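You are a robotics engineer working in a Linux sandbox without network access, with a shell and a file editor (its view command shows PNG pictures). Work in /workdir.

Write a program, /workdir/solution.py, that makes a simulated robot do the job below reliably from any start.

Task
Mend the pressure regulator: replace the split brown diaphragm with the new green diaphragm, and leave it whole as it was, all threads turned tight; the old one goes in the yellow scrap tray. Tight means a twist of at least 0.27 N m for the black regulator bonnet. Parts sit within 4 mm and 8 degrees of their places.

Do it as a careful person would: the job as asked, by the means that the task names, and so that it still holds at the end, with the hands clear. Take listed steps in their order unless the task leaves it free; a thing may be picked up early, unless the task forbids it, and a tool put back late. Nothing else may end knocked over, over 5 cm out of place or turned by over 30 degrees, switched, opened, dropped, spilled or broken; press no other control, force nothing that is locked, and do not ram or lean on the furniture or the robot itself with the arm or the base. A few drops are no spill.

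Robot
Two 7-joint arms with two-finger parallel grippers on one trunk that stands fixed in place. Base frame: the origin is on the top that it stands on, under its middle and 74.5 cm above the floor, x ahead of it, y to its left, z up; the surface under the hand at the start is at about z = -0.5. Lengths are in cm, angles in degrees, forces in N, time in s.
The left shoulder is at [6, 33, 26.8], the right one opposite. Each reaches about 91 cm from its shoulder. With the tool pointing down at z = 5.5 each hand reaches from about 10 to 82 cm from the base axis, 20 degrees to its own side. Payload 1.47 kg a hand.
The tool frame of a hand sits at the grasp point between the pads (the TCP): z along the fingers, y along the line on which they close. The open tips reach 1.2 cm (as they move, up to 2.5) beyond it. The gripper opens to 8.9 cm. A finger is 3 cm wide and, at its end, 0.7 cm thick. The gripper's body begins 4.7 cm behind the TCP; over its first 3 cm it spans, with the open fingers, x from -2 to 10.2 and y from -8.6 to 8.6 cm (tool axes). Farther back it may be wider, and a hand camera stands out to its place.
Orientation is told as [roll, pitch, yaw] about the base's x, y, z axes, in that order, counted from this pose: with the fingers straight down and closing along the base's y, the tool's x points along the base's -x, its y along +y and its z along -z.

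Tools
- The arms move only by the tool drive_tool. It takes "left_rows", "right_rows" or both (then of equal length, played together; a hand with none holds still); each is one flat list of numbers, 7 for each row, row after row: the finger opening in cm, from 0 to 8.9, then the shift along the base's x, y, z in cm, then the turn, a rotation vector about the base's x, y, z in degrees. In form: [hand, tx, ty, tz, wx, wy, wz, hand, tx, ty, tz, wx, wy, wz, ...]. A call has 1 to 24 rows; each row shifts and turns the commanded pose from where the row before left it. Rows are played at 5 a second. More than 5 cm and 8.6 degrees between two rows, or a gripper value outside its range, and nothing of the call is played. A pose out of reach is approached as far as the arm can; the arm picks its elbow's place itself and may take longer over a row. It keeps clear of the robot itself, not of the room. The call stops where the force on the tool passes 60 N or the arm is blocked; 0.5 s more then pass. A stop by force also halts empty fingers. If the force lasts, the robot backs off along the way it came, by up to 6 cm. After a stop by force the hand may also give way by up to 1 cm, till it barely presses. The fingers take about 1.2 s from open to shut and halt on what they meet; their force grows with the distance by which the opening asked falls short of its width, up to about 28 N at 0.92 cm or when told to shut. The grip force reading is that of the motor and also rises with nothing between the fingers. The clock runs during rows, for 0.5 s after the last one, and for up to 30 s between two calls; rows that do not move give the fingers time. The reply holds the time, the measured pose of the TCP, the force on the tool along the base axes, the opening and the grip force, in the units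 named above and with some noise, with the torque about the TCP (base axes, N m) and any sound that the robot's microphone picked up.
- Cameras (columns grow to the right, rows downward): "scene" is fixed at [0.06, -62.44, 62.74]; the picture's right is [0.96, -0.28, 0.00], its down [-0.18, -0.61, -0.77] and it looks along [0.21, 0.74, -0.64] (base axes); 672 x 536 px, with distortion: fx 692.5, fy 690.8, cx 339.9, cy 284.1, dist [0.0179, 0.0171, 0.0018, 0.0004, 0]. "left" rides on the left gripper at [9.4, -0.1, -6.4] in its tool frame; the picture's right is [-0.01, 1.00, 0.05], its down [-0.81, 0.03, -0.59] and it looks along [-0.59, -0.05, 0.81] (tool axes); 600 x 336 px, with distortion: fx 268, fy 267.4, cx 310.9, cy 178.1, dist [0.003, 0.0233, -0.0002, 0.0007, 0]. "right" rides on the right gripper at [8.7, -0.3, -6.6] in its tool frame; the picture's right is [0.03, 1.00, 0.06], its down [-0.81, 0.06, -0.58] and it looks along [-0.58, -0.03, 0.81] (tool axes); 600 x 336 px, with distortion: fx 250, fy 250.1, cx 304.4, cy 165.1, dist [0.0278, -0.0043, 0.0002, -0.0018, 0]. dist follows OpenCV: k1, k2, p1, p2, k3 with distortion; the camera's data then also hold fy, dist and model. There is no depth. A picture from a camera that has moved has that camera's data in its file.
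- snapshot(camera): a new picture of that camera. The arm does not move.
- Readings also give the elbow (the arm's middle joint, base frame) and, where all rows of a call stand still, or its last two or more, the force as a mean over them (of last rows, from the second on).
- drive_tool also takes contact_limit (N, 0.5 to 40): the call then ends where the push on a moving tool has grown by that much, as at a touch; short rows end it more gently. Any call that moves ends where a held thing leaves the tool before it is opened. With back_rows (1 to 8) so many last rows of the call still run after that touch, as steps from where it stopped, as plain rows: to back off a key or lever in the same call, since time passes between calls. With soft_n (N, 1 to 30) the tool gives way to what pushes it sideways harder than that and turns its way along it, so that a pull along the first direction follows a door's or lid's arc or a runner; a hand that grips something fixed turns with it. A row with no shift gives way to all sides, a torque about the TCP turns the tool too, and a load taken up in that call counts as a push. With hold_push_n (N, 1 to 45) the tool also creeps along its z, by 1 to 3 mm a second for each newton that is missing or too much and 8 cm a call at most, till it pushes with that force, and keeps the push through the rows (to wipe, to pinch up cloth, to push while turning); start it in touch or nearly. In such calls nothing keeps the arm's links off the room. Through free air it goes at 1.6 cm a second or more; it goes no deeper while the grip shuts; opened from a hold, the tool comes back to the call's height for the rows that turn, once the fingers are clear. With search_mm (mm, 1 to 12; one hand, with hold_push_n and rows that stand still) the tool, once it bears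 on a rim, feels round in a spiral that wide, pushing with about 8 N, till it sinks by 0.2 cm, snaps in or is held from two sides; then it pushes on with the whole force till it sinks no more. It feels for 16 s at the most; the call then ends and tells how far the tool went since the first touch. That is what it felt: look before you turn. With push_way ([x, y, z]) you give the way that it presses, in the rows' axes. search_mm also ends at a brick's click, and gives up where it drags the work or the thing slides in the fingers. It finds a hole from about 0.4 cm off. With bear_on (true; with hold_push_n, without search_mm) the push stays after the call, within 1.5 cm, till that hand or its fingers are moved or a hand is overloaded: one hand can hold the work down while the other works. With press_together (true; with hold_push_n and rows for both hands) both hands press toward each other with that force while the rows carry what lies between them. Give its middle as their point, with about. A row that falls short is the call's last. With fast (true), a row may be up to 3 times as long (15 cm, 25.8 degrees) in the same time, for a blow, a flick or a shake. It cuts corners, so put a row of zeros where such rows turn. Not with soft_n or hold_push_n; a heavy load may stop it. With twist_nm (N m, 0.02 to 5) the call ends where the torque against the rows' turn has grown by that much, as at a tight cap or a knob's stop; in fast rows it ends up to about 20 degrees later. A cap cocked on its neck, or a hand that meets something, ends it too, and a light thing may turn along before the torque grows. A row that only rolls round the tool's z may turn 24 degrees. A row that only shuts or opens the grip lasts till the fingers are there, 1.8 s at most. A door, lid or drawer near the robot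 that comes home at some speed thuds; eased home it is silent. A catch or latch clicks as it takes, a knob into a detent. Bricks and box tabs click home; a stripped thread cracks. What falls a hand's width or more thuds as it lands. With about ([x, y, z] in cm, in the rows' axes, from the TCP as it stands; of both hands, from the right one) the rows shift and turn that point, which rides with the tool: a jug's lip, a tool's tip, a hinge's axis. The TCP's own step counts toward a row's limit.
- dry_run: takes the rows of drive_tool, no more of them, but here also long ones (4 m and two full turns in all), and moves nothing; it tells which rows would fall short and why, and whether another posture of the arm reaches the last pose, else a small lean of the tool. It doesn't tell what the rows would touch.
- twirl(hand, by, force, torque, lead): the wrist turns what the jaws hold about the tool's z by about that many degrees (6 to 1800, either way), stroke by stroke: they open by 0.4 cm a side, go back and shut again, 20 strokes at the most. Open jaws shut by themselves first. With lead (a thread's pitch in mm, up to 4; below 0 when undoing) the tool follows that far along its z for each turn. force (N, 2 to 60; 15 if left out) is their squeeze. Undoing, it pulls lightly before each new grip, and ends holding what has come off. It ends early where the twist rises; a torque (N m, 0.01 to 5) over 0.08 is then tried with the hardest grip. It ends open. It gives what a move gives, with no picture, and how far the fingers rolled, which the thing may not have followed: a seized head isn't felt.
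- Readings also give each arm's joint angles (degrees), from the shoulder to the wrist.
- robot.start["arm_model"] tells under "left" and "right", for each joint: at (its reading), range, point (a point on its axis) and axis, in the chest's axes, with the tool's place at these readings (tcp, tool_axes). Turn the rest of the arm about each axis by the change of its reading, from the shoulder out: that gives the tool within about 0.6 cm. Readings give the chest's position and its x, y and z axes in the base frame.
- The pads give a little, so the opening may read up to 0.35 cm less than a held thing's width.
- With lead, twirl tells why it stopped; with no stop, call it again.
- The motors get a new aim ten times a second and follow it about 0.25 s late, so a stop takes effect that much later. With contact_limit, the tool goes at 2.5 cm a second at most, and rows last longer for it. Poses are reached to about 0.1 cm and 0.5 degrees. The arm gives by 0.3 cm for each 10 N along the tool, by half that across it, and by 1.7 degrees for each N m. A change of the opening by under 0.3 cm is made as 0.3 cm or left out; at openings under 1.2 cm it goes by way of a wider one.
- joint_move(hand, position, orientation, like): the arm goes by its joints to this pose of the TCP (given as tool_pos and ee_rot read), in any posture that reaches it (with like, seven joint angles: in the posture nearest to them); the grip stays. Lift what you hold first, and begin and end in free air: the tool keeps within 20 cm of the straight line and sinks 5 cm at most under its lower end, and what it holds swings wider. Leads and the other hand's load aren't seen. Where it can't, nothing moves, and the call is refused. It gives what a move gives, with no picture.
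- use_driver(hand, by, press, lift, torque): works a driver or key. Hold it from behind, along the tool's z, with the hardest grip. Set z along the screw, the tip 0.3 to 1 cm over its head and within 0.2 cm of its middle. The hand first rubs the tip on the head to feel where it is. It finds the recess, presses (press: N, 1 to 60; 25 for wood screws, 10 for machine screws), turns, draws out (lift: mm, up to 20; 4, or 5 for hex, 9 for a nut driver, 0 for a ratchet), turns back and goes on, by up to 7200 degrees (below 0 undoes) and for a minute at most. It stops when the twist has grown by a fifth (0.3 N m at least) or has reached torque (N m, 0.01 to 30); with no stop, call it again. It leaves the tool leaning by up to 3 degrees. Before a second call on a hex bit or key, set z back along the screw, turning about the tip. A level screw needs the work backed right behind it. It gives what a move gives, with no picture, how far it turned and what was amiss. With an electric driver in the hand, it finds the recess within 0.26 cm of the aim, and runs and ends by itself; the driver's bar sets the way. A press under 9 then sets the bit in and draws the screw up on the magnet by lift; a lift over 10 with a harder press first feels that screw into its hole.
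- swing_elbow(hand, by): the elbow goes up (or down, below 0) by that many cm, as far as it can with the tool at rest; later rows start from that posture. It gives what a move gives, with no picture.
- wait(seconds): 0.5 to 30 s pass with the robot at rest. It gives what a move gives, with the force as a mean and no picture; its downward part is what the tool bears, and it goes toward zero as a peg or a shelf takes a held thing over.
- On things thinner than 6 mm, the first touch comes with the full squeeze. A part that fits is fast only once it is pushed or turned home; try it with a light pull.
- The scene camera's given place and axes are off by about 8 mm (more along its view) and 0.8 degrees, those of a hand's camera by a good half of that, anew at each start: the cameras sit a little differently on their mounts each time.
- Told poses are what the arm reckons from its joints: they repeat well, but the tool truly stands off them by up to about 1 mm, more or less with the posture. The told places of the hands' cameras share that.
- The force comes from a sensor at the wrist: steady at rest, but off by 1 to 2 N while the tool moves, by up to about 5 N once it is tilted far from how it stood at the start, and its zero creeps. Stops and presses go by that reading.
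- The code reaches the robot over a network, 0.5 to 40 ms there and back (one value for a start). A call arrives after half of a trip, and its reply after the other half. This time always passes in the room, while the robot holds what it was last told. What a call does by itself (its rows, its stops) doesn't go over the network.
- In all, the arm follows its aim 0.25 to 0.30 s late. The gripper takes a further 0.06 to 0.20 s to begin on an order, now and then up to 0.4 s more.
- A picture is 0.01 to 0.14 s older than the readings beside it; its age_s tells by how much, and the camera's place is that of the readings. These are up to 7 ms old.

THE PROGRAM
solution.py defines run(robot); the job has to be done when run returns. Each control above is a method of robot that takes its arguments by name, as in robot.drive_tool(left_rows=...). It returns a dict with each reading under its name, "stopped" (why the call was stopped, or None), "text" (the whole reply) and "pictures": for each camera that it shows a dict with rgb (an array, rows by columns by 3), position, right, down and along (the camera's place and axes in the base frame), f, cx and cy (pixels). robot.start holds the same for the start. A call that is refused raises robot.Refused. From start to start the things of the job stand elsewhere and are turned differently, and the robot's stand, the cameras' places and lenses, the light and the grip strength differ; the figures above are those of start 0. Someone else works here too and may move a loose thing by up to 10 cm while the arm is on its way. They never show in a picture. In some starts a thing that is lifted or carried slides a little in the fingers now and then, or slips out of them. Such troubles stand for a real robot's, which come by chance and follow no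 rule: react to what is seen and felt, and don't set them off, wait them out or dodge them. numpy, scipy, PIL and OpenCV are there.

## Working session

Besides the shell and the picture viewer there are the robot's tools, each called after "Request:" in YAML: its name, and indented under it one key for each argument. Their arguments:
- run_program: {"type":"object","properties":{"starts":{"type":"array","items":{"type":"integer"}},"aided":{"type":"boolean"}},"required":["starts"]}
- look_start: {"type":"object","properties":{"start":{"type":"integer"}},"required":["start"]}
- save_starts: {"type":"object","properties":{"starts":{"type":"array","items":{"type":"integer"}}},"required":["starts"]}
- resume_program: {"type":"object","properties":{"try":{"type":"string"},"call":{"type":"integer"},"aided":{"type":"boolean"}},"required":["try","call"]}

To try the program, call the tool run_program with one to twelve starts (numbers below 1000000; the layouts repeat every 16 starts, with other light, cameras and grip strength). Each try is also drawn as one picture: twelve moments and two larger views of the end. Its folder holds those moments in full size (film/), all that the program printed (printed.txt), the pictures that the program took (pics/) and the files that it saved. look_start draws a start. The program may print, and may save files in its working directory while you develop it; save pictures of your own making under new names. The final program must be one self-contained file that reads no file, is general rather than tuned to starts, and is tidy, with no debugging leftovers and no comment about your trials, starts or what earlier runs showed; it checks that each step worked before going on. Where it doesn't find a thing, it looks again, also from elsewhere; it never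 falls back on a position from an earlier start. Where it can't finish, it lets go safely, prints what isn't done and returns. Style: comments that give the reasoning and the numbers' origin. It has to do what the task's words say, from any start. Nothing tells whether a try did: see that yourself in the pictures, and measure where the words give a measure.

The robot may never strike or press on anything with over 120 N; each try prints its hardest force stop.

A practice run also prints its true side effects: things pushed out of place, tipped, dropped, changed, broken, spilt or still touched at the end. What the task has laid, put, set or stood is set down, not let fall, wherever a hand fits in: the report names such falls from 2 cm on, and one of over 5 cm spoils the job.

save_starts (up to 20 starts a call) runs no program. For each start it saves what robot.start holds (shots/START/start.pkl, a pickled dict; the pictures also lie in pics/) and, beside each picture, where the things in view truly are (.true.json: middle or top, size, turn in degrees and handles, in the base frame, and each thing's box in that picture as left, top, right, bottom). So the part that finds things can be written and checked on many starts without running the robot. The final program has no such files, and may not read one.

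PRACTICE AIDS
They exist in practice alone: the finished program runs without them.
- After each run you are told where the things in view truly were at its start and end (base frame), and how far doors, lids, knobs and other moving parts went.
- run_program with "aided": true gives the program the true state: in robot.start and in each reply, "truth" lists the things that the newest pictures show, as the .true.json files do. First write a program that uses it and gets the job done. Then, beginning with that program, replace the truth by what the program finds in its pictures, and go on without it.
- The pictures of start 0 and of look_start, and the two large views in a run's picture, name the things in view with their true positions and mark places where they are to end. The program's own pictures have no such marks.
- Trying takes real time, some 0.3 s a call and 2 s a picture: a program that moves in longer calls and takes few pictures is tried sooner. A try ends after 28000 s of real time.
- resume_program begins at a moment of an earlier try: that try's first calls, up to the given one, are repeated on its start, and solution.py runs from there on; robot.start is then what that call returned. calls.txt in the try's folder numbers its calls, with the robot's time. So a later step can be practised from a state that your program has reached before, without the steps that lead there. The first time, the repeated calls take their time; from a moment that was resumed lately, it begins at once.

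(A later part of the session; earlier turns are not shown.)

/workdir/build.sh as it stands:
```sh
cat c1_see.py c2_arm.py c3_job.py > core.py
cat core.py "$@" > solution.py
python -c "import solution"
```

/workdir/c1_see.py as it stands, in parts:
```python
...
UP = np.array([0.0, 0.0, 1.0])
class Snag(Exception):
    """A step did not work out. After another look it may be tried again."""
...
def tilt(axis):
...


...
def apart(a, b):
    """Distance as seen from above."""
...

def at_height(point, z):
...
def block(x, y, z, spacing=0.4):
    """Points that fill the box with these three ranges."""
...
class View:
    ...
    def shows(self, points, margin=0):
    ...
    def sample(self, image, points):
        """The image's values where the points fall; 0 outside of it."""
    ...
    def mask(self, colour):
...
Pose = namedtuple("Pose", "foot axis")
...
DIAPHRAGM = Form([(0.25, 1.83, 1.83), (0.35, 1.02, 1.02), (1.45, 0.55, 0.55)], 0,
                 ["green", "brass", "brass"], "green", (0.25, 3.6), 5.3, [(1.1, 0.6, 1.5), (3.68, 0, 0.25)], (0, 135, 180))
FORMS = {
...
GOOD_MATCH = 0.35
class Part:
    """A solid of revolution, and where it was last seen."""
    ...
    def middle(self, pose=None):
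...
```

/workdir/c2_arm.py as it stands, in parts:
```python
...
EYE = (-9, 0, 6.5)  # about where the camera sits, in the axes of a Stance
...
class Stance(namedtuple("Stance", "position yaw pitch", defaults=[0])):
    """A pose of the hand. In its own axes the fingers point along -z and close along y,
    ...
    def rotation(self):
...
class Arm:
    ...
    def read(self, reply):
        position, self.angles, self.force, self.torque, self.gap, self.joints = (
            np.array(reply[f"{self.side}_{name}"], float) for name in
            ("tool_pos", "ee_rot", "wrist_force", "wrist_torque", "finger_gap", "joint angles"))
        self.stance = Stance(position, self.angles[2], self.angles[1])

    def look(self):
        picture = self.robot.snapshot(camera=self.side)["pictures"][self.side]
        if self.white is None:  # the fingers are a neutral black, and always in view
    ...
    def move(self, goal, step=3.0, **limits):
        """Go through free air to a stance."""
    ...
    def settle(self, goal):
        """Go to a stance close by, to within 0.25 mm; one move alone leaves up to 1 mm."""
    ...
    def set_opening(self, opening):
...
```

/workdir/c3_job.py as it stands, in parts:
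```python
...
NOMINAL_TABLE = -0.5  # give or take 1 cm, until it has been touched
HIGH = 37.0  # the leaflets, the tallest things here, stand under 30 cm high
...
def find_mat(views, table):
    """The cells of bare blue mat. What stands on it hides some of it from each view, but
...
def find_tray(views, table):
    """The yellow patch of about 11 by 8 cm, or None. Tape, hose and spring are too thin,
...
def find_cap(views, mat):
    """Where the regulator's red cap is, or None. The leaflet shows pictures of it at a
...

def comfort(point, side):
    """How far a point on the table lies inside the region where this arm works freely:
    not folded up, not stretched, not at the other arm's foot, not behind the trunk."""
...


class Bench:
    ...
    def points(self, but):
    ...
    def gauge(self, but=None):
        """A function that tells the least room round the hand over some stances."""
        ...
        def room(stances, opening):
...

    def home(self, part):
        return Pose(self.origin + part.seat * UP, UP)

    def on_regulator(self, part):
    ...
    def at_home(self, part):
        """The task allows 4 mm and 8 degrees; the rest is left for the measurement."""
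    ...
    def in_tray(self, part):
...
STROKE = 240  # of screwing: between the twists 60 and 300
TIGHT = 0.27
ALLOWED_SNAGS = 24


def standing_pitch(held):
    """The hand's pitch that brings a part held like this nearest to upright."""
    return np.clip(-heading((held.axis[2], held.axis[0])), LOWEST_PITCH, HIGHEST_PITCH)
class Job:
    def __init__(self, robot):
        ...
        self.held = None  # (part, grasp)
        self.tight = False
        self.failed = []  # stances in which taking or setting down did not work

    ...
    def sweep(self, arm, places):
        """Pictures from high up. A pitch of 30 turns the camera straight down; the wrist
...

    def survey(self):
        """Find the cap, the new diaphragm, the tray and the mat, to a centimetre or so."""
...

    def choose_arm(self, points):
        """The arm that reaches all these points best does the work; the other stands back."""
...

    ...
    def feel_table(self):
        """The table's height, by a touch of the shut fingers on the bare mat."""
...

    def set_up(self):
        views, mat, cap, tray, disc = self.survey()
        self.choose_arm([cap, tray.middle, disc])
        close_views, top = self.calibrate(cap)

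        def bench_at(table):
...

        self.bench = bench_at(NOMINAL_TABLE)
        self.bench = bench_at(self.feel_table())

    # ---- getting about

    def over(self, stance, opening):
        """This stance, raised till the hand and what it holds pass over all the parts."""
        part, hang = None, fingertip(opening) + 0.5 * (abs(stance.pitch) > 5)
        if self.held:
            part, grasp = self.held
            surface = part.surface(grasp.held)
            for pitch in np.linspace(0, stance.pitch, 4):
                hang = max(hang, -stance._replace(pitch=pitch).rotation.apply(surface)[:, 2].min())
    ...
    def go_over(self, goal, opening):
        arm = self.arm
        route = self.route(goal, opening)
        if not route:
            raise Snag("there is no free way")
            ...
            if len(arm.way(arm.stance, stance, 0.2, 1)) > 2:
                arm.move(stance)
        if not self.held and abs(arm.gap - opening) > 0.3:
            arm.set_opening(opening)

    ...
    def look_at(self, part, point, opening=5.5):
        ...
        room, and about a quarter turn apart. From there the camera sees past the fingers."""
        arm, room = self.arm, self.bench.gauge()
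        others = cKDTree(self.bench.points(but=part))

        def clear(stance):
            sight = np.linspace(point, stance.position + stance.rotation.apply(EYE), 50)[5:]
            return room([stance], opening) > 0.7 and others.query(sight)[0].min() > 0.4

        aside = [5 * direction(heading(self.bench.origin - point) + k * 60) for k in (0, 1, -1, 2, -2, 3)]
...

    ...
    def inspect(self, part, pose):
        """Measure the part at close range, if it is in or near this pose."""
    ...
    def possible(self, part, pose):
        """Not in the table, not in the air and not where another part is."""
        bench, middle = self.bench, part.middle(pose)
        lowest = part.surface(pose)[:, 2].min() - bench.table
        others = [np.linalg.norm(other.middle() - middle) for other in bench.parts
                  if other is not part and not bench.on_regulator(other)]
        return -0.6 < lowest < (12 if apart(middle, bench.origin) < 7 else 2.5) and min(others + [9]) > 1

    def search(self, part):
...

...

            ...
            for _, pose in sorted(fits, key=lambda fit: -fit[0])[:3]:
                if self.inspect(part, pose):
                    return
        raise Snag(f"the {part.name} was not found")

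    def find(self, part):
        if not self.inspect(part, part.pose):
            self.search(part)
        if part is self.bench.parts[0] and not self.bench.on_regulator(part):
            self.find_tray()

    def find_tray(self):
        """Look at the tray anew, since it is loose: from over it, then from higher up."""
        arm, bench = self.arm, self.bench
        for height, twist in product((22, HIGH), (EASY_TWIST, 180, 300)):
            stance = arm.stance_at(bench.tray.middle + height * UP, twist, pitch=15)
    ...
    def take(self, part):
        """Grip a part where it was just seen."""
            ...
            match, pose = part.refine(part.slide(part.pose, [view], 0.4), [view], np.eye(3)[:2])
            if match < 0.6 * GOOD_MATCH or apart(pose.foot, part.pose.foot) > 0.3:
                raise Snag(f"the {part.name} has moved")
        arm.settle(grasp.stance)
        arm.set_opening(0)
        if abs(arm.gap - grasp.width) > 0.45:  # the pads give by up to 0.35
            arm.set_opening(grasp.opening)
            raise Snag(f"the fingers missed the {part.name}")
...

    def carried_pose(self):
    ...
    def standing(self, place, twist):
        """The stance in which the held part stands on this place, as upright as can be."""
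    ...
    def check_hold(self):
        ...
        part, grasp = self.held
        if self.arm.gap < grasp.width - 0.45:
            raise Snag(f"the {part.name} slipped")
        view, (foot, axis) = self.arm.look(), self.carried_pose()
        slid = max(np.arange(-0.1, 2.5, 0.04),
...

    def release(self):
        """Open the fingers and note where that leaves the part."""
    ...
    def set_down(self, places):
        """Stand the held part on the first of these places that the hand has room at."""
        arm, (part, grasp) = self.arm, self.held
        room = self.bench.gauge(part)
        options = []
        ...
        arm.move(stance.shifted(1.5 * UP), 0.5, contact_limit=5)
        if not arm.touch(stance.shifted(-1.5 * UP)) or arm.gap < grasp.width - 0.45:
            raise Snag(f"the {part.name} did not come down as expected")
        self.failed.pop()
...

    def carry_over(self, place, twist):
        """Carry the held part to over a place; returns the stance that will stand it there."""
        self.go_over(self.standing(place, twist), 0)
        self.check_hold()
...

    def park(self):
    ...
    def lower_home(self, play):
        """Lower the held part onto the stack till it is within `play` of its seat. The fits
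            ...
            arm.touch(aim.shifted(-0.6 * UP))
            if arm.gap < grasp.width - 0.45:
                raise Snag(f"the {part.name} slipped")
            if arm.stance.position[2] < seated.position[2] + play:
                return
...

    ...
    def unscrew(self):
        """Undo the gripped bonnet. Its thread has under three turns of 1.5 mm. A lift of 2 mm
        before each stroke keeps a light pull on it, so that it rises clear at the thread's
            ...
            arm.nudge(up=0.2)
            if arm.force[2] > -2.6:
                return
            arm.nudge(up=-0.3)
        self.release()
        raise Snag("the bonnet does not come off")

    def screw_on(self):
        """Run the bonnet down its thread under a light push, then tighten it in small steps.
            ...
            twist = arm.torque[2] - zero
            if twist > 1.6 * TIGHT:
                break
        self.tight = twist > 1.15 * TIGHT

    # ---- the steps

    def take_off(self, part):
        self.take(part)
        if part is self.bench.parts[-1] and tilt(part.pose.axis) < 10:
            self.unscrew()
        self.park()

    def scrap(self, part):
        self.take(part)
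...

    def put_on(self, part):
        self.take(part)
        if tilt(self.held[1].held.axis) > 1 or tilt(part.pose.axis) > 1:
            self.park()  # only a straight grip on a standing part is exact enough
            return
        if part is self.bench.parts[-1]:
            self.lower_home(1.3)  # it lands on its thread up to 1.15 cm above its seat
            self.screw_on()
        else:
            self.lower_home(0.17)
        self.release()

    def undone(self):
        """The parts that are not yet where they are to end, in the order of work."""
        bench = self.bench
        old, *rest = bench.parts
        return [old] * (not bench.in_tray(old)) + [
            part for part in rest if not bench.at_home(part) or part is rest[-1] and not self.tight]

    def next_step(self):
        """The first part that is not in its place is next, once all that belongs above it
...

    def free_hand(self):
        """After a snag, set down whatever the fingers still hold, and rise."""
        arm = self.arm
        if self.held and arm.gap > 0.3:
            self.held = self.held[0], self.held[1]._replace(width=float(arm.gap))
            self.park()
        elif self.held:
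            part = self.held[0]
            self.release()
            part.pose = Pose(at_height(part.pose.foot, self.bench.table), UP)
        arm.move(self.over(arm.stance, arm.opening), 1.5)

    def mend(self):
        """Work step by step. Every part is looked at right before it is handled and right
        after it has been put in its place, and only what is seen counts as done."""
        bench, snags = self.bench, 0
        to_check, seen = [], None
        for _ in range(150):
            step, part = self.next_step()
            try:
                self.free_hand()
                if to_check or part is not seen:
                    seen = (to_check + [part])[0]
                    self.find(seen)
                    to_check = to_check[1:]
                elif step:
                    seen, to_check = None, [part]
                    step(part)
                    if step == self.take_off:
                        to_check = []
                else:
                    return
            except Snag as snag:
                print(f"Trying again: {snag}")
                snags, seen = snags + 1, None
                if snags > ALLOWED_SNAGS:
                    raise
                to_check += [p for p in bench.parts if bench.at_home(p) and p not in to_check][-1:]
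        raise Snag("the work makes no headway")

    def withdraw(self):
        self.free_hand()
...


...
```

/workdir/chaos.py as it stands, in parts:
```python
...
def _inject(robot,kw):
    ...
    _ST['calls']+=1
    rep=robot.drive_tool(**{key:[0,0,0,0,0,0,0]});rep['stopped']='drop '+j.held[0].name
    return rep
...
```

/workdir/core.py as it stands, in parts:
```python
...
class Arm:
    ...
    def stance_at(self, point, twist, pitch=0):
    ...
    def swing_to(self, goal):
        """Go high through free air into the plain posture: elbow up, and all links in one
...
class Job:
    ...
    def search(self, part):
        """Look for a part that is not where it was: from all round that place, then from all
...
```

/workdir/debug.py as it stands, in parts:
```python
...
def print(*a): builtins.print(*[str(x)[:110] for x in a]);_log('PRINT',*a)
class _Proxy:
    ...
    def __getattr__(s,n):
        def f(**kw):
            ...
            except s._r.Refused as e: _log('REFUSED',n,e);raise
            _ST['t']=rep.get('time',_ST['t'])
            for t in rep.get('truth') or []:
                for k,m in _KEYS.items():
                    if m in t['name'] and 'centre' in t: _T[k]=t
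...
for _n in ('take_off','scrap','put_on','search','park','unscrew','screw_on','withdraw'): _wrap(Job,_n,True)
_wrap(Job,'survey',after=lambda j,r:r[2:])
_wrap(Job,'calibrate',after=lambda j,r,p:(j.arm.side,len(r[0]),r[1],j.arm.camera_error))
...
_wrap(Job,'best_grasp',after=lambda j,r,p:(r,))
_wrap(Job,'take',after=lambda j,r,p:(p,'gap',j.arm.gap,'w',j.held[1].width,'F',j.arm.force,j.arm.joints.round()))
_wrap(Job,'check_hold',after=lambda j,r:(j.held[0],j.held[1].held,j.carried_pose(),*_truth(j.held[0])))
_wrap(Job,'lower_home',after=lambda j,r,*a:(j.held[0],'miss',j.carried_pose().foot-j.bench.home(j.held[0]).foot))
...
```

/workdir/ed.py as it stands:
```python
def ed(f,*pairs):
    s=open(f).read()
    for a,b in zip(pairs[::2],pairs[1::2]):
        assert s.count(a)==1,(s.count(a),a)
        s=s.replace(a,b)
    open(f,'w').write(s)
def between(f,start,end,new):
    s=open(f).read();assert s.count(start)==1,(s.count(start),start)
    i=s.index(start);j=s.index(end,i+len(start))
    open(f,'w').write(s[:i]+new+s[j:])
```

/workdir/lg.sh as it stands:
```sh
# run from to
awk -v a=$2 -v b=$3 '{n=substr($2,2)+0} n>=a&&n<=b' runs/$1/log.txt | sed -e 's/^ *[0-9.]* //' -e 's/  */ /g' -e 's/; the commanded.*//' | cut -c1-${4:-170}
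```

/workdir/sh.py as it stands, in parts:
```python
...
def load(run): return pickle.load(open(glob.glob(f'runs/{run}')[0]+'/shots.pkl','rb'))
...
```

```bash
cd /workdir && grep -h -B4 -A4 "left the" runs/018*/log.txt runs/019_start9/log.txt | cut -c1-230 | head -60; cat dv.py; cat tf.py; cat mk.py
```

```text
 544.4 #484   best_grasp => (St([33.97 22.97  6.63] y40 p0) 3.80 5.40 Pose([ 0.    0.   -6.65] t0 h0))
 548.0 #488   refine => <bonnet> (0.52 Pose([33.98 22.98 -0.02] t0 h0)) (V74) true [34.  23.   3.9] -0.10 0
 551.5 #490   refine => <bonnet> (0.39 Pose([34.01 23.01 -0.02] t0 h0)) (V75) true [34.  23.   3.9] -0.10 0
 556.0 #495  take => <bonnet> gap 3.72 w 3.80 F [-0.1 -0.3  0. ] [  46.  -16.  -30.  163.  -15.   32. -109.]
 557.9 #497   > stopped in row 8 (left hand): the held thing left the tool; the commanded pose is now the measured one
 557.9 #497 PRINT Trying again: stopped in row 8 (left hand): the held thing left the tool; the commanded pose is now the measured one
 567.6 #507  refine => <bonnet> (0.49 Pose([34.23 23.43  0.03] t0 h-169)) (V76 V77) true [34.2 23.4  3.9] -0.10 0
 567.6 #507  refine => <bonnet> (0.49 Pose([34.2  23.43  0.03] t0 h0)) (V76 V77) true [34.2 23.4  3.9] -0.10 0
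 567.6 #507 inspect => <bonnet> True Pose([34.2  23.43  0.03] t0 h0) moved [0.21 0.53 0.11] off 0.11
 577.6 #517  refine => <spring seat> (0.36 Pose([26.53  6.52  9.05] t0 h-174)) (V78 V79) true [26.5  6.5 10.9] 9.00 0
--
 168.1 #121   nudge => St([26.55 15.46 11.14] y127 p0) [ 1.6  2.6 -3.2] -0.01
 172.1 #123   nudge => St([26.44 15.46 11.4 ] y7 p0) [-1.6  2.4 -0.8] 0.01
 172.1 #123  park
 174.0 #126    > heard: pop
 174.0 #126    > stopped in row 5 (right hand): the held thing left the tool; the commanded pose is now the measured one
 174.0 #126 PRINT Trying again: stopped in row 5 (right hand): the held thing left the tool; the commanded pose is now the measured one
 174.0 #126 park
 176.9 #131  check_hold => <bonnet> Pose([ 0.    0.   -6.55] t0 h0) Pose([15.97 10.97 12.91] t0 h0) true [26.6 15.5  8.6] 4.80 0
 187.5 #133  touch => False St([16.02 11.05  4.68] y17 p0) goal [16.   11.    4.63] F [-0.1  0.   0.3] gap 2.67 J [  48.   17.   29.  132.  -14.   34. -109.]
 187.5 #133 PRINT Trying again: the bonnet did not come down as expected
 187.5 #133 park
 193.8 #139  check_hold => <bonnet> Pose([ 0.    0.   -6.55] t0 h0) Pose([34.09  4.99 13.18] t0 h0) true [26.6 15.5  8.6] 4.80 0
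 204.3 #142   > stopped in row 19 (right hand): the held thing left the tool; the commanded pose is now the measured one
 204.3 #142  touch => True St([34.08  4.97  5.12] y-6 p0) goal [34.    5.    4.63] F [-0.5  0.4  0.1] gap 0.0 J [  33.   18.   20.  128.  -10.   36. -112.]
 204.3 #142 PRINT Trying again: the bonnet did not come down as expected
 215.8 #153  refine => <bonnet> (0.00 Pose([33.7   5.62  2.19] t9 h-143)) (V22 V23) true [26.6 15.5  8.6] 4.80 0
 215.8 #153  fit_any_way_up => <bonnet> [34.07  4.97  6.88] (0.10 Pose([37.34  4.77 -0.51] t25 h176)) (V22 V23)
import pickle,glob,sys,numpy as np
from PIL import Image,ImageDraw
from sh import load,sheet
from core import *
def view(x): return View(x['pic'],x['err'],x['white'])
def img(v,sc=1,label='',over=(),gain=1.2,crop=None):
    i=Image.fromarray(np.clip(v.rgb*gain,0,255).astype(np.uint8));i=i.resize((int(i.width*sc),int(i.height*sc)),Image.BICUBIC);D=ImageDraw.Draw(i)
    for P in over:
        for x,y in (v.pixels(P)+.5)*sc: D.rectangle((x-.5,y-.5,x,y),fill=(0,255,255))
    if crop is not None:
        u,w=v.pixels(crop[0])*sc;r=crop[1]*sc;i=i.crop((int(u-r),int(w-r),int(u-r)+int(2*r),int(w-r)+int(2*r)))
    i=i.rotate(180);ImageDraw.Draw(i).text((2,2),label,fill=(255,255,0));return i
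if __name__=='__main__':
    S=load(sys.argv[1]);sheet([img(view(S[int(n)]),float(sys.argv[3]),n+' '+S[int(n)]['tag']) for n in sys.argv[4:]],int(sys.argv[2]))
from dv import *
import time,collections
D=pickle.load(open('fallen.pkl','rb'));res=collections.defaultdict(list);ims=[];t0=time.time()
for i,x in enumerate(D):
    if len(sys.argv)>1 and x['k'] not in sys.argv[1:]: continue
    p=Part(x['k'],FORMS[x['k']],x['s']);V=[view(s) for s in x['shots']];c=np.array(x['t']['centre'])
    L=[l for _,l in p.leads(V,x['o'][2]+np.arange(0.5,13),1) if np.linalg.norm(l-c)<(5.5 if x['k']=='bonnet' else 2.2)]
    if not L: res[x['k']].append('%d:nolead'%i);continue
    m,pose=p.fit_any_way_up(L[0],V)
    tt=x['t']['tilt'];tt=min(tt,180-tt) if p.bore else tt
    su=p.surface(pose);e=np.linalg.norm((su.max(0)+su.min(0))/2-c);et=abs(tilt(pose.axis)-tt);ok=e<.5 and et<10
    d=min(p.overlap(pose,v)[1] for v in V) if hasattr(p,'overlap') else 0
    res[x['k']].append(('%.0f/%.0f'%(100*m,100*d)) if ok else '%d:BAD(%.2f %.2f e%.1f t%.0f)'%(i,m,d,e,et))
    if not ok:
        for v in V:
            rad=(6 if x['k']=='bonnet' else 3.2)*v.pixels_per_cm(c);ims.append(img(v,75/rad,str(i),over=[p.outline(pose,v)[0]],crop=(c,rad),gain=1.4))
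for k,v in res.items(): print(k,' '.join(v))
print('s/fit',(time.time()-t0)/len(D))
if ims: sheet(ims,10)
from dv import *
import re
out=[]
for r in sorted(sum((glob.glob('runs/'+g) for g in sys.argv[1:]),[])):
    S=load(r[5:])
    L=[l for l in open(f'{r}/log.txt') if 'set_up =>' in l]
    if not L: continue
    L=L[0];o=np.array(re.search(r'\[(.*)\]',L).group(1).split(),float);s=float(L.split()[-1])
    cnt={}
    for n in range(1,len(S)):
        a,b=S[n-1],S[n]
        if a['tag']!=b['tag'] or not('inspect' in a['tag'] or 'search' in a['tag']): continue
        for k in FORMS:
            t=b['T'].get(k)
            if not t or t['tilt']<8 or (t['tilt']>172 and k in('spring','slip ring')) or not a['T'].get(k): continue
            if t is a['T'][k] or n>1 and a['T'][k] is S[n-2]['T'].get(k): continue
            c=np.array(t['centre'])
            if np.linalg.norm(c-a['T'][k]['centre'])>.15: continue
            key=(k,tuple(np.round(c/3)),t['tilt']//15,'inspect' in a['tag'])
            if cnt.get(key,0)>=2: continue
            V=[view(a),view(b)]
            if all(v.shows(c,25) and np.linalg.norm(v.eye-c)<36 and v.pixels(c)[1]<215 for v in V) and np.linalg.norm(V[0].eye-V[1].eye)>6:
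                cnt[key]=cnt.get(key,0)+1
                out.append(dict(r=r[5:],n=n,k=k,t=t,o=o,s=s,shots=[{q:x[q] for q in('pic','err','white')} for x in(a,b)]))
pickle.dump(out,open('fallen.pkl','wb'))
import collections;print(collections.Counter(x['k'] for x in out))
ims=[]
for i,x in enumerate(out):
    for sh in x['shots']:
        v=view(sh);c=np.array(x['t']['centre']);rad=(6 if x['k']=='bonnet' else 3.2)*v.pixels_per_cm(c)
        ims.append(img(v,48/rad,'%d t%d'%(i,x['t']['tilt']),crop=(c,rad),gain=1.4))
sheet(ims,18)
```

```bash
cd /workdir && for r in 013_start10 013_start6 016_start8 019_start6; do echo == $r; grep -B2 -A5 "left the tool" runs/$r/log.txt | cut -c1-190 | head -11; done; grep -l slipped runs/*/log.txt
```

```text
== 013_start10
  SLIDE 230.7 spring [ -6.65   3.95 -13.01] 177 gap 0.0 p [29.65 17.17 14.71]
  > 230.7 heard: thud
  > 230.7 stopped in row 8 (right hand): the held thing left the tool; the commanded pose is now the measured one
LOST spring t 230.7 p [29.65 17.17 14.71] yaw -20.1 F [0.6 0.1 0.3] T [-0.01  0.07 -0.02] gap 0.0 J [ 65  20  -1 104   0  55 -95]
{'name': 'yellow range spring', 'centre': [24.7, 23.2, 1.6], 'size': [1.9, 1.9, 3.3], 'yaw': -120.0, 'tilt': 180, 'foot_top_z': [0.0, 3.3]}
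== 013_start6
  SLIDE 249.6 seat [ -1.77   0.75 -11.89] 0 gap 0.0 p [30.94 -4.14 12.89]
  > 249.6 heard: thud
  > 249.6 stopped in row 1 (right hand): the held thing left the tool; the commanded pose is now the measured one
LOST seat t 249.6 p [30.94 -4.14 12.89] yaw -34.9 F [ 0.   0.  -0.2] T [0.01 0.01 0.  ] gap 0.0 J [  28   -9   21  144    5   45 -100]
{'name': 'brass spring seat', 'centre': [29.9, -2.5, 1.0], 'size': [2.3, 2.3, 3.5], 'yaw': -120.0, 'tilt': 0, 'foot_top_z': [-0.8, 2.7]}
== 016_start8
 448.2 #388  take => <spring> gap 2.05 w 2.08 F [ 0.5 -0.1  0.5] [120. -61. -92. 144. -73.  66. -70.]
 451.6 #391   > heard: thud
 451.6 #391   > stopped in row 4 (left hand): the held thing left the tool; the commanded pose is now the measured one
 451.6 #391 PRINT Trying again: stopped in row 4 (left hand): the held thing left the tool; the commanded pose is now the measured one
 461.7 #402  refine => <spring> (0.00 Pose([30.22 10.34 -0.75] t16 h10)) (V62 V63) true [38.8 14.8  0.9] -0.30 90
 461.7 #402  fit_any_way_up => <spring> [30.63  9.47  1.65] (0.00 Pose([30.52  9.99  0.47] t21 h-53)) (V62 V63)
 461.7 #402 inspect => <spring> False Pose([30.63  9.47 -0.09] t0 h0) moved [0. 0. 0.] off 0.00
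 461.7 #402 search <spring>
 482.1 #427  fit_any_way_up => <spring> [38.9  14.94  0.41] (0.61 Pose([40.34 15.54  0.95] t89 h-154)) (V66 V67)
== 019_start6
 328.1 #293  park
 331.7 #297    > heard: thud
 331.7 #297    > stopped in row 6 (right hand): the held thing left the tool; the commanded pose is now the measured one
 331.7 #297 PRINT Trying again: stopped in row 6 (right hand): the held thing left the tool; the commanded pose is now the measured one
 331.7 #297 park
 332.8 #301  check_hold => <slip ring> Pose([-0.   -0.   -3.44] t0 h0) Pose([28.   -3.04  8.73] t0 h174) true [31.1 -2.2 -0.3] -0.80 0
 340.0 #303  touch => True St([28.   -3.    2.68] y-6 p0) goal [28.   -3.    1.15] F [-0.5 -0.5  0.7] gap 0.0 J [  38.    6.   15.  149.   -3.   24. -118.]
 350.1 #313  refine => <slip ring> (0.00 Pose([28.9  -1.74  3.1 ] t32 h-165)) (V49 V50) true [31.2 -1.6 -0.3] -0.80 0
 350.1 #313  fit_any_way_up => <slip ring> [27.98 -3.   -0.05] (0.69 Pose([31.2  -1.66 -0.75] t0 h115)) (V49 V50)
```

```bash
cd /workdir && sh lg.sh 019_start9 60 127 200; grep -h "nudge\|unscrew\|park" runs/018_start3/log.txt | head -24 | cut -c1-150
```

```text
#60 best_grasp => (St([26.45 15.48 10.7 ] y7 p0) 3.50 5.10 Pose([ 0. 0. -6.33] t0 h0))
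#66 refine => <bonnet> (0.50 Pose([26.38 15.49 4.36] t0 h0)) (V18) true [26.6 15.5 8. ] 4.30 0
#68 refine => <bonnet> (0.45 Pose([26.4 15.52 4.36] t0 h0)) (V19) true [26.6 15.5 8. ] 4.30 0
#73 take => <bonnet> gap 3.53 w 3.50 F [-0.4 -0.5 0.9] [ 42. 21. 26. 113. -12. 48. -112.]
#73 unscrew
#79 nudge => St([26.51 15.47 10.7 ] y127 p-0) [ 0.7 2.2 -4.6] 0.02
#81 nudge => St([26.45 15.49 10.81] y7 p-0) [-1.7 3.8 -7. ] -0.03
#82 nudge => St([26.46 15.49 10.81] y7 p-0) [-3. 0.6 0. ] -0.01
#90 nudge => St([26.49 15.49 10.77] y127 p0) [ 0.5 1.9 -5.3] 0.00
#92 nudge => St([26.49 15.52 10.9 ] y7 p0) [-1.1 4.4 -6.6] 0.01
#93 nudge => St([26.49 15.52 10.9 ] y7 p0) [-2.8 1.9 0. ] 0.05
#101 nudge => St([26.52 15.42 10.85] y127 p-0) [ 0.2 1.6 -5.3] -0.01
#103 nudge => St([26.41 15.51 10.98] y7 p-0) [-1.6 3.6 -7.1] -0.01
#104 nudge => St([26.41 15.51 10.98] y7 p-0) [-2.7 0.6 0. ] -0.01
#112 nudge => St([26.52 15.47 11.04] y127 p0) [ 0.1 0.9 -2.5] 0.00
#114 nudge => St([26.43 15.5 11.17] y7 p0) [-1.9 2.9 -4.6] 0.01
#115 nudge => St([26.43 15.5 11.17] y7 p0) [-3.2 -0.1 1.4] 0.01
#121 nudge => St([26.55 15.46 11.14] y127 p0) [ 1.6 2.6 -3.2] -0.01
#123 nudge => St([26.44 15.46 11.4 ] y7 p0) [-1.6 2.4 -0.8] 0.01
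#123 park
#126 > heard: pop
#126 > stopped in row 5 (right hand): the held thing left the tool
#126 PRINT Trying again: stopped in row 5 (right hand): the held thing left the tool
#126 park
  93.0 #73  unscrew
 102.3 #81   nudge => St([ 33.28 -11.39  10.36] y98 p0) [ 4.4 -0.8 -4.5] 0.13
 105.9 #83   nudge => St([ 33.14 -11.3   10.5 ] y-22 p0) [ 2.7  4.8 -7.2] -0.05
 107.1 #84   nudge => St([ 33.15 -11.3   10.5 ] y-22 p0) [-0.3  2.6 -0.1] -0.05
 115.9 #92   nudge => St([ 33.26 -11.36  10.43] y99 p-0) [ 1.5  1.  -5.9] -0.01
 119.6 #94   nudge => St([ 33.23 -11.33  10.58] y-21 p-0) [ 2.2  1.9 -8.1] 0.01
 120.7 #95   nudge => St([ 33.23 -11.32  10.58] y-21 p0) [-0.2 -0.3 -0.3] 0.03
 130.2 #103   nudge => St([ 33.24 -11.35  10.5 ] y98 p0) [ 7.7  4.9 -8.5] -0.05
 133.9 #105   nudge => St([ 33.24 -11.34  10.65] y-22 p0) [ 5.9  4.  -8.2] -0.03
 135.0 #106   nudge => St([ 33.24 -11.34  10.65] y-22 p0) [ 3.2  1.8 -1.4] -0.02
 144.2 #114   nudge => St([ 33.25 -11.33  10.65] y98 p-0) [ 8.6  5.3 -8.5] -0.01
 147.8 #116   nudge => St([ 33.27 -11.33  10.78] y-21 p-0) [  7.6   6.5 -11. ] -0.01
 148.9 #117   nudge => St([ 33.27 -11.33  10.78] y-21 p-0) [ 3.3  1.9 -1.5] -0.03
 158.8 #125   nudge => St([ 33.25 -11.34  10.71] y99 p-0) [ 1.3  1.1 -5.7] -0.01
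 162.5 #127   nudge => St([ 33.3  -11.31  11.1 ] y-21 p0) [ 0.3  0.  -0.5] 0.00
 162.5 #127  park
 197.4 #157  park
 229.7 #189  park
 259.0 #217  park
 545.5 #474   nudge => St([ 33.24 -11.3   10.77] y-22 p-0) [-0.4 -3.3  5.4] 0.02
 550.1 #476   nudge => St([ 33.25 -11.35  10.65] y99 p0) [ 2.  -2.7  1.3] 0.05
 559.4 #484   nudge => St([ 33.24 -11.33  10.61] y-22 p0) [-1.8 -1.5  5.3] -0.01
 565.2 #486   nudge => St([ 33.27 -11.35  10.47] y98 p0) [ 2.6 -1.2  1.4] 0.04
 574.5 #494   nudge => St([ 33.27 -11.32  10.64] y-22 p0) [0.7 0.9 4.1] 0.00
```

```bash
cd /workdir && cat runs/021_start15/printed.txt | cut -c1-200 | head -40; python - <<'E'
import glob,re,collections,numpy as np,json
d=collections.defaultdict(list)
for f in glob.glob('runs/01[4-9]*/log.txt'):
    for l in open(f):
        m=re.search(r'take => <(.*)> gap ([\d.]+) w ([\d.]+)',l)
        if m: d[m.group(1)].append(float(m.group(2))-float(m.group(3)))
for k,v in d.items(): print(k,len(v),np.percentile(v,[0,5,50,95,100]).round(2))
for s in (0,1,2,3):
    for f in glob.glob('shots/%d/**/*scene.true.json'%s,recursive=True):
        T=json.load(open(f));T=T if isinstance(T,list) else T.get('things',T)
        print([(t['name'][:18],t['size']) for t in T if any(k in t['name'] for k in('seat','bearing','cap','bonnet'))])
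E
diff core.py solution.py | tail -40
```

```text
4.4 4.39 0.0 [([37.3, 0.4, 0.6], 137)]
4.1 4.08 0.0 [([37.3, 0.4, 0.6], 137)]
3.8 3.87 2.3 [([37.5, 0.5, 0.6], 131)]
3.5 3.41 2.9 [([38.1, 0.5, 0.6], 119)]
3.5 3.35 1.3 [([38.0, 0.5, 2.3], 119)]
3.2 3.12 1.9 [([38.1, 0.6, 2.1], 121)]
2.9 2.89 2.5 [([38.1, 0.5, 2.1], 131)]
0 0.47 14.3 [([38.6, 0.9, 1.1], 114)]
bonnet 42 [-0.13 -0.1  -0.03  0.04  0.04]
spring seat 39 [-0.39 -0.08 -0.03  0.    0.  ]
spring 47 [-0.08 -0.07 -0.03  0.01  0.04]
slip ring 37 [-0.15 -0.15 -0.06  0.01  0.02]
old diaphragm 21 [-0.04 -0.01  0.01  0.04  0.04]
new diaphragm 21 [-0.04 -0.03 -0.01  0.02  0.04]
[('black regulator bo', [5.0, 5.0, 7.4]), ('red adjusting cap', [2.7, 2.7, 1.9])]
[('black regulator bo', [5.2, 5.2, 7.8]), ('red adjusting cap', [2.8, 2.8, 2.0])]
[('black regulator bo', [5.6, 5.6, 8.2]), ('red adjusting cap', [3.0, 3.0, 2.2])]
[('black regulator bo', [5.1, 5.1, 7.5]), ('red adjusting cap', [2.7, 2.7, 2.0])]
1406a1407,1415
> def run(robot):
>     a=Arm(robot,'right')
>     def snap():
>         r=robot.snapshot(camera='right');q=robot.wait(seconds=.5);print(a.opening,q['right_finger_gap'],q['right_gripper_force'],[(t['centre'],t['tilt']) for t in r['truth'] if 'brown' in t['name']])
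>     for o in (4.4,4.1,3.8,3.5):
>         a.set_opening(o);snap()
>     a.move(a.stance.shifted(2*UP),0.5);snap()
>     for o in (3.2,2.9,0):
>         a.set_opening(o);snap()
```

```bash
cd /workdir && cat > e1.py <<'E'
from ed import *
ed('c2_arm.py',
'''        position, self.angles, self.force, self.torque, self.gap, self.joints = (
            np.array(reply[f"{self.side}_{name}"], float) for name in
            ("tool_pos", "ee_rot", "wrist_force", "wrist_torque", "finger_gap", "joint angles"))
        self.stance = Stance(position, self.angles[2], self.angles[1])
''','''        position, self.angles, self.force, self.torque, self.gap, self.joints = (
            np.array(reply[f"{self.side}_{name}"], float) for name in
            ("tool_pos", "ee_rot", "wrist_force", "wrist_torque", "finger_gap", "joint angles"))
        self.stance = Stance(position, self.angles[2], self.angles[1])
        # Empty fingers that stand apart read 0.2 N at most; even bent rubber gives over 1 N.
        self.gripping = reply[f"{self.side}_gripper_force"] > 0.6
''')
ed('c1_see.py','[(1.1, 0.6, 1.5), (3.68, 0, 0.25)]','[(1.1, 0.6, 1.5), (3.5, 0, 0.25)]')
ed('c3_job.py',
'''TIGHT = 0.27
ALLOWED_SNAGS = 24
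''','''TIGHT = 0.27
# The fingers are asked for this much less than a part's width. That gives over 20 N, yet if
# the part slips they do not bite on the narrower cap or bearing above and pull it off.
SQUEEZE = 0.36
SNAGS_IN_A_ROW = 6
''',
'''        self.tight = False
        self.failed = []''','''        self.placed = set()  # parts that were set in their places, not dropped there
        self.failed = []''',
'''                arm.move(stance)
        if not self.held''','''                arm.move(stance, 1.5 if self.held else 3)
        if not self.held''',
'''        arm, room = self.arm, self.bench.gauge()
        others = cKDTree(self.bench.points(but=part))

        def clear(stance):
            sight = np.linspace(point, stance.position + stance.rotation.apply(EYE), 50)[5:]
            return room([stance], opening) > 0.7 and others.query(sight)[0].min() > 0.4
''','''        arm, room, in_sight = self.arm, self.bench.gauge(), self.bench.sight(part)

        def clear(stance):
            return room([stance], opening) > 0.7 and in_sight(point, stance)
''',
'''    def home(self, part):''','''    def sight(self, part):
        """A function that tells whether the camera has a free view of a point on this part."""
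        tree = cKDTree(self.points(part))

        def in_sight(point, stance):
            line = np.linspace(point, stance.position + stance.rotation.apply(EYE), 50)
            return tree.query(line[5:])[0].min() > 0.4
        return in_sight

    def home(self, part):''',
'''        others = [np.linalg.norm(other.middle() - middle) for other in bench.parts
                  if other is not part and not bench.on_regulator(other)]
        return -0.6 < lowest < (12 if apart(middle, bench.origin) < 7 else 2.5) and min(others + [9]) > 1
''','''        mistaken = "brass" in part.paints and any(
            np.linalg.norm(other.middle() - middle) < 1.9 * bench.scale for other in bench.parts
            if other is not part and {"brass", "yellow"} & set(other.paints))
        return -0.6 < lowest < (12 if apart(middle, bench.origin) < 7 else 2.5) and not mistaken
''',
'''"""Not in the table, not in the air and not where another part is."""''','''"""Not in the table, not in the air and not where a part of like colour is."""''',
'''            if match < 0.6 * GOOD_MATCH or apart(pose.foot, part.pose.foot) > 0.3:
                raise Snag(f"the {part.name} has moved")
        arm.settle(grasp.stance)
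        arm.set_opening(0)
        if abs(arm.gap - grasp.width) > 0.45:  # the pads give by up to 0.35
''','''            moved = match < 0.6 * GOOD_MATCH or apart(pose.foot, part.pose.foot) > 0.3
            if moved and self.bench.sight(part)(part.middle(), arm.stance):
                raise Snag(f"the {part.name} has moved")
        arm.settle(grasp.stance)
        self.placed.discard(part)
        arm.set_opening(grasp.width - SQUEEZE)
        if not arm.gripping or arm.gap > grasp.width + 0.4:
''',
'''        if self.arm.gap < grasp.width - 0.45:
            raise Snag(f"the {part.name} slipped")
        view''','''        if not self.arm.gripping:
            raise Snag(f"the {part.name} slipped")
        view''',
'''or arm.gap < grasp.width - 0.45:
            raise Snag(f"the {part.name} did not come''','''or not arm.gripping:
            raise Snag(f"the {part.name} did not come''',
'self.go_over(self.standing(place, twist), 0)','self.go_over(self.standing(place, twist), self.arm.opening)',
'''            if arm.gap < grasp.width - 0.45:
                raise Snag(f"the {part.name} slipped")
''','''            if not arm.gripping:
                raise Snag(f"the {part.name} slipped")
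''',
'''        arm, (part, grasp) = self.arm, self.held
        home =''','''        arm, part = self.arm, self.held[0]
        home =''',
'''        arm = self.arm
        self.tight = False
        for _ in range(10):''','''        arm = self.arm
        for _ in range(10):''',
'''            if arm.force[2] > -2.6:
                return
''','''            if arm.force[2] > -2.6:
                arm.set_opening(self.held[1].width - SQUEEZE)
                return
''',
'Its thread has under three turns of 1.5 mm.','Its thread has up to four turns of 1.5 mm.',
'''            if twist > 1.6 * TIGHT:
                break
        self.tight = twist > 1.15 * TIGHT
''','''            if twist > 1.6 * TIGHT:
                break
        if twist < 1.15 * TIGHT:
            self.release()
            raise Snag("the bonnet does not come tight")
''',
'''        self.take(part)
        self.find_tray()
        self.set_down([self.bench.tray.middle])
''','''        if self.take_straight(part):
            self.find_tray()
            self.set_down([self.bench.tray.middle])
            self.placed.add(part)
''')
between('c3_job.py','    def put_on(self, part):','    def next_step','''    def put_on(self, part):
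        if self.take_straight(part):
            if part is self.bench.parts[-1]:
                self.lower_home(1.3)  # it lands on its thread up to 1.15 cm above its seat
                self.screw_on()
            else:
                self.lower_home(0.17)
            self.release()
            self.placed.add(part)

    def undone(self):
        """The parts that are not yet where they are to end, in the order of work."""
        bench = self.bench
        return [part for part in bench.parts if part not in self.placed
                or not (bench.in_tray(part) if part is bench.parts[0] else bench.at_home(part))]

''')
ed('c3_job.py','''    def scrap(self, part):''','''    def take_straight(self, part):
        """Only a straight grip on a standing part is exact enough to put it in its place.
        After any other, the part is stood on the mat to be taken afresh."""
        self.take(part)
        if tilt(self.held[1].held.axis) > 1 or tilt(part.pose.axis) > 1:
            self.park()
        return bool(self.held)

    def scrap(self, part):''')
between('c3_job.py','    def free_hand(self):','    def withdraw','''    def free_hand(self):
        """After a snag, set down whatever the fingers still hold, and rise. What they have
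        lost is first looked for straight below them."""
        arm, bench = self.arm, self.bench
        if self.held and arm.gripping:
            self.park()
        elif self.held:
            part = self.held[0]
            self.release()
            part.pose = (bench.home(part) if apart(part.middle(), bench.origin) < 2
                         else Pose(at_height(part.middle(), bench.table), UP))
        arm.move(self.over(arm.stance, arm.opening), 1.5)

    def mend(self):
        """Work step by step. Before each step the camera checks the part last put in its
        place, the top of the stack and the part to be handled; only what it sees counts."""
        bench, seen, snags, last = self.bench, set(), 0, []
        for _ in range(150):
            try:
                self.free_hand()
                step, part = self.next_step()
                top = [other for other in bench.parts if bench.on_regulator(other)][-1:]
                unseen = [other for other in last + top + [part] if other not in seen]
                if unseen:
                    self.find(unseen[0])
                    seen.add(unseen[0])
                elif step:
                    seen, last = set(), [part]
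                    step(part)
                    snags, last = 0, [part] * (part in self.placed)
                else:
                    return
            except Snag as snag:
                snags += 1
                if snags > SNAGS_IN_A_ROW:
                    raise
                print(f"Trying again: {snag}")
        raise Snag("the work makes no headway")

''')
E
python e1.py && sh build.sh debug.py; sh lg.sh 019_start7 117 200 190 | head -30; sh lg.sh 019_start14 127 200 190 | grep -v "^#[0-9]* dry" | head -14;  sh lg.sh 019_start2 317 400 190 | head -16
```

```text
#117 INJECT <bonnet> Pose([27.79 15.94 13.89] t0 h-174)
#118 PRINT Trying again: drop bonnet
#129 refine => <bonnet> (0.00 Pose([25.48 10.63 -0.36] t2 h-125)) (V20 V21) true [27.8 15.9 9. ] 5.20 0
#129 fit_any_way_up => <bonnet> [23.89 9.41 7.46] (0.00 Pose([25.45 9.97 -0.27] t3 h98)) (V20 V21)
#129 refine => <bonnet> (0.00 Pose([25.44 10.1 -0.42] t0 h0)) (V20 V21) true [27.8 15.9 9. ] 5.20 0
#129 inspect => <bonnet> False Pose([23.89 9.41 -0.08] t0 h0) moved [0. 0. 0.] off 0.00
#129 search <bonnet>
#158 fit_any_way_up => <bonnet> [27.79 16.05 12.42] (0.51 Pose([27.78 15.85 5.23] t0 h71)) (V22 V23)
#158 fit_any_way_up => <bonnet> [44.24 3.61 4.42] (0.23 Pose([47.65 3.19 -0.08] t39 h171)) (V25 V23)
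#169 refine => <bonnet> (0.43 Pose([27.8 15.89 5.27] t0 h-158)) (V26 V27) true [27.8 15.9 9. ] 5.20 0
#169 refine => <bonnet> (0.43 Pose([27.79 15.88 5.27] t0 h0)) (V26 V27) true [27.8 15.9 9. ] 5.20 0
#169 inspect => <bonnet> True Pose([27.79 15.88 5.27] t0 h0) moved [0. 0.03 0.04] HOME [-0. 0. 0.5]
#181 refine => <spring seat> (0.00 Pose([28. 16.07 10.27] t22 h-150)) (V28 V29)
#181 fit_any_way_up => <spring seat> [27.79 15.88 10.24] (0.00 Pose([28. 16.08 10.26] t22 h-149)) (V28 V29)
#181 inspect => <spring seat> False Pose([27.79 15.88 8.59] t0 h0) moved [0. 0. 0.] HOME [0. 0. 0.]
#181 search <spring seat>
#127 INJECT <bonnet> Pose([22.31 9.96 13.8 ] t0 h-141)
#128 PRINT Trying again: drop bonnet
#139 refine => <bonnet> (0.00 Pose([30.14 10.66 0.08] t5 h-126)) (V20 V21) true [32.2 10.9 2. ] -2.10 99
#139 fit_any_way_up => <bonnet> [29.57 9.19 7.4 ] (0.00 Pose([29.72 10.57 0.42] t3 h-75)) (V20 V21)
#139 refine => <bonnet> (0.00 Pose([29.82 10.21 0.53] t0 h0)) (V20 V21) true [32.2 10.9 2. ] -2.10 99
#139 inspect => <bonnet> False Pose([29.57 9.19 -0.19] t0 h0) moved [0. 0. 0.] off 0.00
#139 search <bonnet>
#163 fit_any_way_up => <bonnet> [40.04 4.95 4.31] (0.24 Pose([39.88 4.04 -1.6 ] t7 h110)) (V25 V24)
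#163 fit_any_way_up => <bonnet> [36.06 11.79 2.31] (0.39 Pose([28.42 10.08 2.75] t99 h13)) (V24 V25)
#163 fit_any_way_up => <bonnet> [46.22 36. 0.31] (0.00 Pose([43.37 34.22 -5.69] t3 h27)) (V25 V22)
#174 refine => <bonnet> (0.45 Pose([28.44 10.05 2.73] t99 h13)) (V26 V27) true [32.2 10.9 2. ] -2.10 99
#174 refine => <bonnet> (0.45 Pose([28.44 10.05 2.72] t99 h13)) (V26 V27) true [32.2 10.9 2. ] -2.10 99
#174 inspect => <bonnet> True Pose([28.44 10.05 2.72] t99 h13) moved [ 0.02 -0.04 -0.04] off 2.90
#185 refine => <spring seat> (0.00 Pose([21.85 9.68 8.89] t6 h106)) (V28 V29) true [32.7 11.1 1.7] -0.10 113
#317 INJECT <old diaphragm> Pose([26.29 10.94 18.69] t0 h-175)
#318 PRINT Trying again: drop old diaphragm
#320 inspect => <old diaphragm> False Pose([26.26 10.94 -0.46] t0 h0) moved [0. 0. 0.] off 0.00
#320 search <old diaphragm>
#349 fit_any_way_up => <old diaphragm> [27.1 8.91 7.04] (0.29 Pose([27.13 9.88 3.74] t148 h-47)) (V51 V50)
#360 refine => <old diaphragm> (0.00 Pose([26.52 10.75 4.3 ] t173 h128)) (V52 V53) true [27.1 9.2 6.5] 4.50 114
#360 fit_any_way_up => <old diaphragm> [27.23 9.77 3.51] (0.00 Pose([25.94 11.63 4.61] t23 h-50)) (V52 V53)
#360 inspect => <old diaphragm> False Pose([26.26 10.94 -0.46] t0 h0) moved [-0.87 1.06 -4.2 ] off 0.00
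#389 fit_any_way_up => <old diaphragm> [27.13 8.87 7.04] (0.27 Pose([27.11 9.89 3.68] t149 h-49)) (V57 V56)
#389 fit_any_way_up => <old diaphragm> [16.21 -1.26 0.04] (0.00 Pose([18.16 -0.14 -0.02] t2 h36)) (V56 V55)
#400 refine => <old diaphragm> (0.00 Pose([26.67 11.06 6.08] t141 h-74)) (V58 V59) true [27.1 9.2 6.5] 4.50 114
#400 fit_any_way_up => <old diaphragm> [27.21 9.78 3.44] (0.00 Pose([26.23 11.42 4.39] t9 h-127)) (V58 V59)
#400 inspect => <old diaphragm> False Pose([26.26 10.94 -0.46] t0 h0) moved [-0.85 1.05 -4.13] off 0.00
```

```bash
cd /workdir && cat > e2.py <<'E'
from ed import *
between('c3_job.py','    def survey(self):','    def choose_arm','''    def survey(self, places):
        """Find the mat, the cap, the tray and the new diaphragm, to a centimetre or so."""
        for arm in self.arms:
            arm.move(arm.stance.at_height(max(HIGH, arm.stance.position[2])))
        for arm in self.arms:
            arm.swing_to(arm.stance_at((34, arm.base[1], HIGH + 3), 35))
        views = [view for arm in self.arms for view in self.sweep(arm, places)]
        mat = find_mat(views, NOMINAL_TABLE)
        cap, tray = find_cap(views, mat), find_tray(views, NOMINAL_TABLE)
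        disc = find_disc(views, NOMINAL_TABLE)
        if cap is None or tray is None or disc is None:
            raise Snag("the regulator, the tray and the new diaphragm were not all found")
        return mat, cap, tray, disc

''')
ed('c3_job.py','''def comfort(point, side):''','''def find_disc(views, table):
    """Where the new diaphragm is, or None: a green patch of its size with brass in the middle."""
    def likelihood(lead):
        votes, point = lead
        boss = point + block((-1, 1), (-1, 1), (0.5, 0.5), 0.25)
        brass = [view.sample(np.float32(view.mask("brass")), boss).mean()
                 for view in views if view.shows(boss).all()]
        return min(votes, 3) * (0.1 + np.mean(brass or [0]))

    leads = [lead for lead in Part("disc", DIAPHRAGM, 1).leads(views, [table], 2) if lead[0] > 1.5]
    return max(leads, key=likelihood)[1] if leads else None


def comfort(point, side):''',
'''    def set_up(self):
        views, mat, cap, tray, disc = self.survey()
        self.choose_arm''','''    def measure(self, mat, cap, tray, disc):
        """Make the map of the bench from what the survey found."""
        self.choose_arm''',
'''        self.bench = bench_at(self.feel_table())
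''','''        self.bench = bench_at(self.feel_table())

    def set_up(self):
        """Survey and measure; if that fails, once more with pictures from twice as many places."""
        places = [(27, 17), (39, 2), (39, 25), (37, 48)]
        try:
            self.measure(*self.survey(places))
        except Snag as snag:
            print(f"Looking again: {snag}")
            self.measure(*self.survey(places + [(27, 4), (39, 14), (39, 37), (30, 56)]))
''',
'''                if self.inspect(part, pose):
                    return
        raise Snag(f"the {part.name} was not found")

    def find(self, part):
        if not self.inspect(part, part.pose):
            self.search(part)
''','''                if self.inspect(part, pose):
                    return True
        return False

    def find(self, part):
        bonnet = self.bench.parts[-1]
        if not (self.inspect(part, part.pose) or self.search(part)):
            if part is not bonnet:  # it may lie in the bonnet or behind it
                self.find(bonnet)
                self.take(bonnet)
                self.failed.append(self.arm.stance)
                self.park()
            raise Snag(f"the {part.name} was not found")
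''')
ed('debug.py',"after=lambda j,r:r[2:])","after=lambda j,r,p:r[1:])","'gap',j.arm.gap,'w'","'gap',j.arm.gap,'N',_ST['grip'],'w'",
"            _ST['t']=rep.get('time',_ST['t'])\n","            _ST['t']=rep.get('time',_ST['t'])\n            if 'left_gripper_force' in rep:_ST['grip']=max(rep['left_gripper_force'],rep['right_gripper_force'])\n",
"(j.held[0],j.held[1].held,j.carried_pose(),","(j.held[0],'N',_ST['grip'],j.held[1].held,j.carried_pose(),")
ed('chaos.py',"[0,0,0,0,0,0,0]})","[float(j.arm.opening),0,0,0,0,0,0]})")
E
python e2.py && sh build.sh debug.py; cat t9.py; cat sh.py
```

```text
from dv import *
import re
def bench(r):
    S=load(r);V=[view(x) for x in S if 'survey' in x['tag']]
    L=[l for l in open(f'runs/{r}/log.txt') if 'set_up =>' in l][0]
    o=np.array(re.search(r'\[(.*)\]',L).group(1).split(),float);s=float(L.split()[-1])
    b=Bench(o,s,0,find_mat(V,-.5),find_tray(V,-.5))
    for p in b.parts:p.pose=b.home(p)
    return S,b
if __name__=='__main__':
  ims=[]
  for r in sys.argv[1:]:
    S,b=bench(r)
    im=Image.new('RGB',(480,400));D=ImageDraw.Draw(im)
    f=lambda p:(240-(p[1]-b.origin[1])*6,300-(p[0]-b.origin[0])*6)
    for p in GRID[b.mat]: x,y=f(p);D.rectangle((x-1,y-1,x+1,y+1),fill=(20,30,70))
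    P=np.vstack([b.fixed,b.tray_points()]);P=P[np.argsort(P[:,2])]
    for p in P: x,y=f(p);c=int(min(255,60+p[2]*7));D.rectangle((x-1,y-1,x+1,y+1),fill=(c,c,c))
    T=[x['T'] for x in S if 'survey' in x['tag']][-1]
    for k in ('leaflet','tray','new diaphragm'):
        t=T.get(k)
        if t: D.polygon([f(t['centre']+turned(np.array(t['size'])/2*c,t['yaw'])) for c in ((1,1,0),(-1,1,0),(-1,-1,0),(1,-1,0))],outline=(255,0,0))
    D.text((2,2),r);ims.append(im)
  sheet(ims,4)
import pickle,sys,glob,numpy as np
from PIL import Image,ImageDraw
def load(run): return pickle.load(open(glob.glob(f'runs/{run}')[0]+'/shots.pkl','rb'))
def sheet(ims,cols,out='pics/m1.png'):
    w=max(i.width for i in ims);h=max(i.height for i in ims)
    M=Image.new('RGB',(w*cols,h*((len(ims)+cols-1)//cols)))
    for k,i in enumerate(ims): M.paste(i,(w*(k%cols),h*(k//cols)))
    M.save(out);print(len(ims),M.size)
def im(s,sc=1,label=None):
    i=Image.fromarray(s['pic']['rgb'])
    if s['cam']!='scene': i=i.rotate(180)
    i=i.resize((int(i.width*sc),int(i.height*sc)),Image.LANCZOS);ImageDraw.Draw(i).text((3,3),label or s['tag'],fill=(255,255,0));return i
if __name__=='__main__':
    S=load(sys.argv[1]);cols=int(sys.argv[2]);sc=float(sys.argv[3]);tags=sys.argv[4:]
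    if not tags: print([s['tag'] for s in S])
    else: sheet([im(s,sc) for s in S if any(s['tag'].startswith(t) for t in tags)],cols)
```

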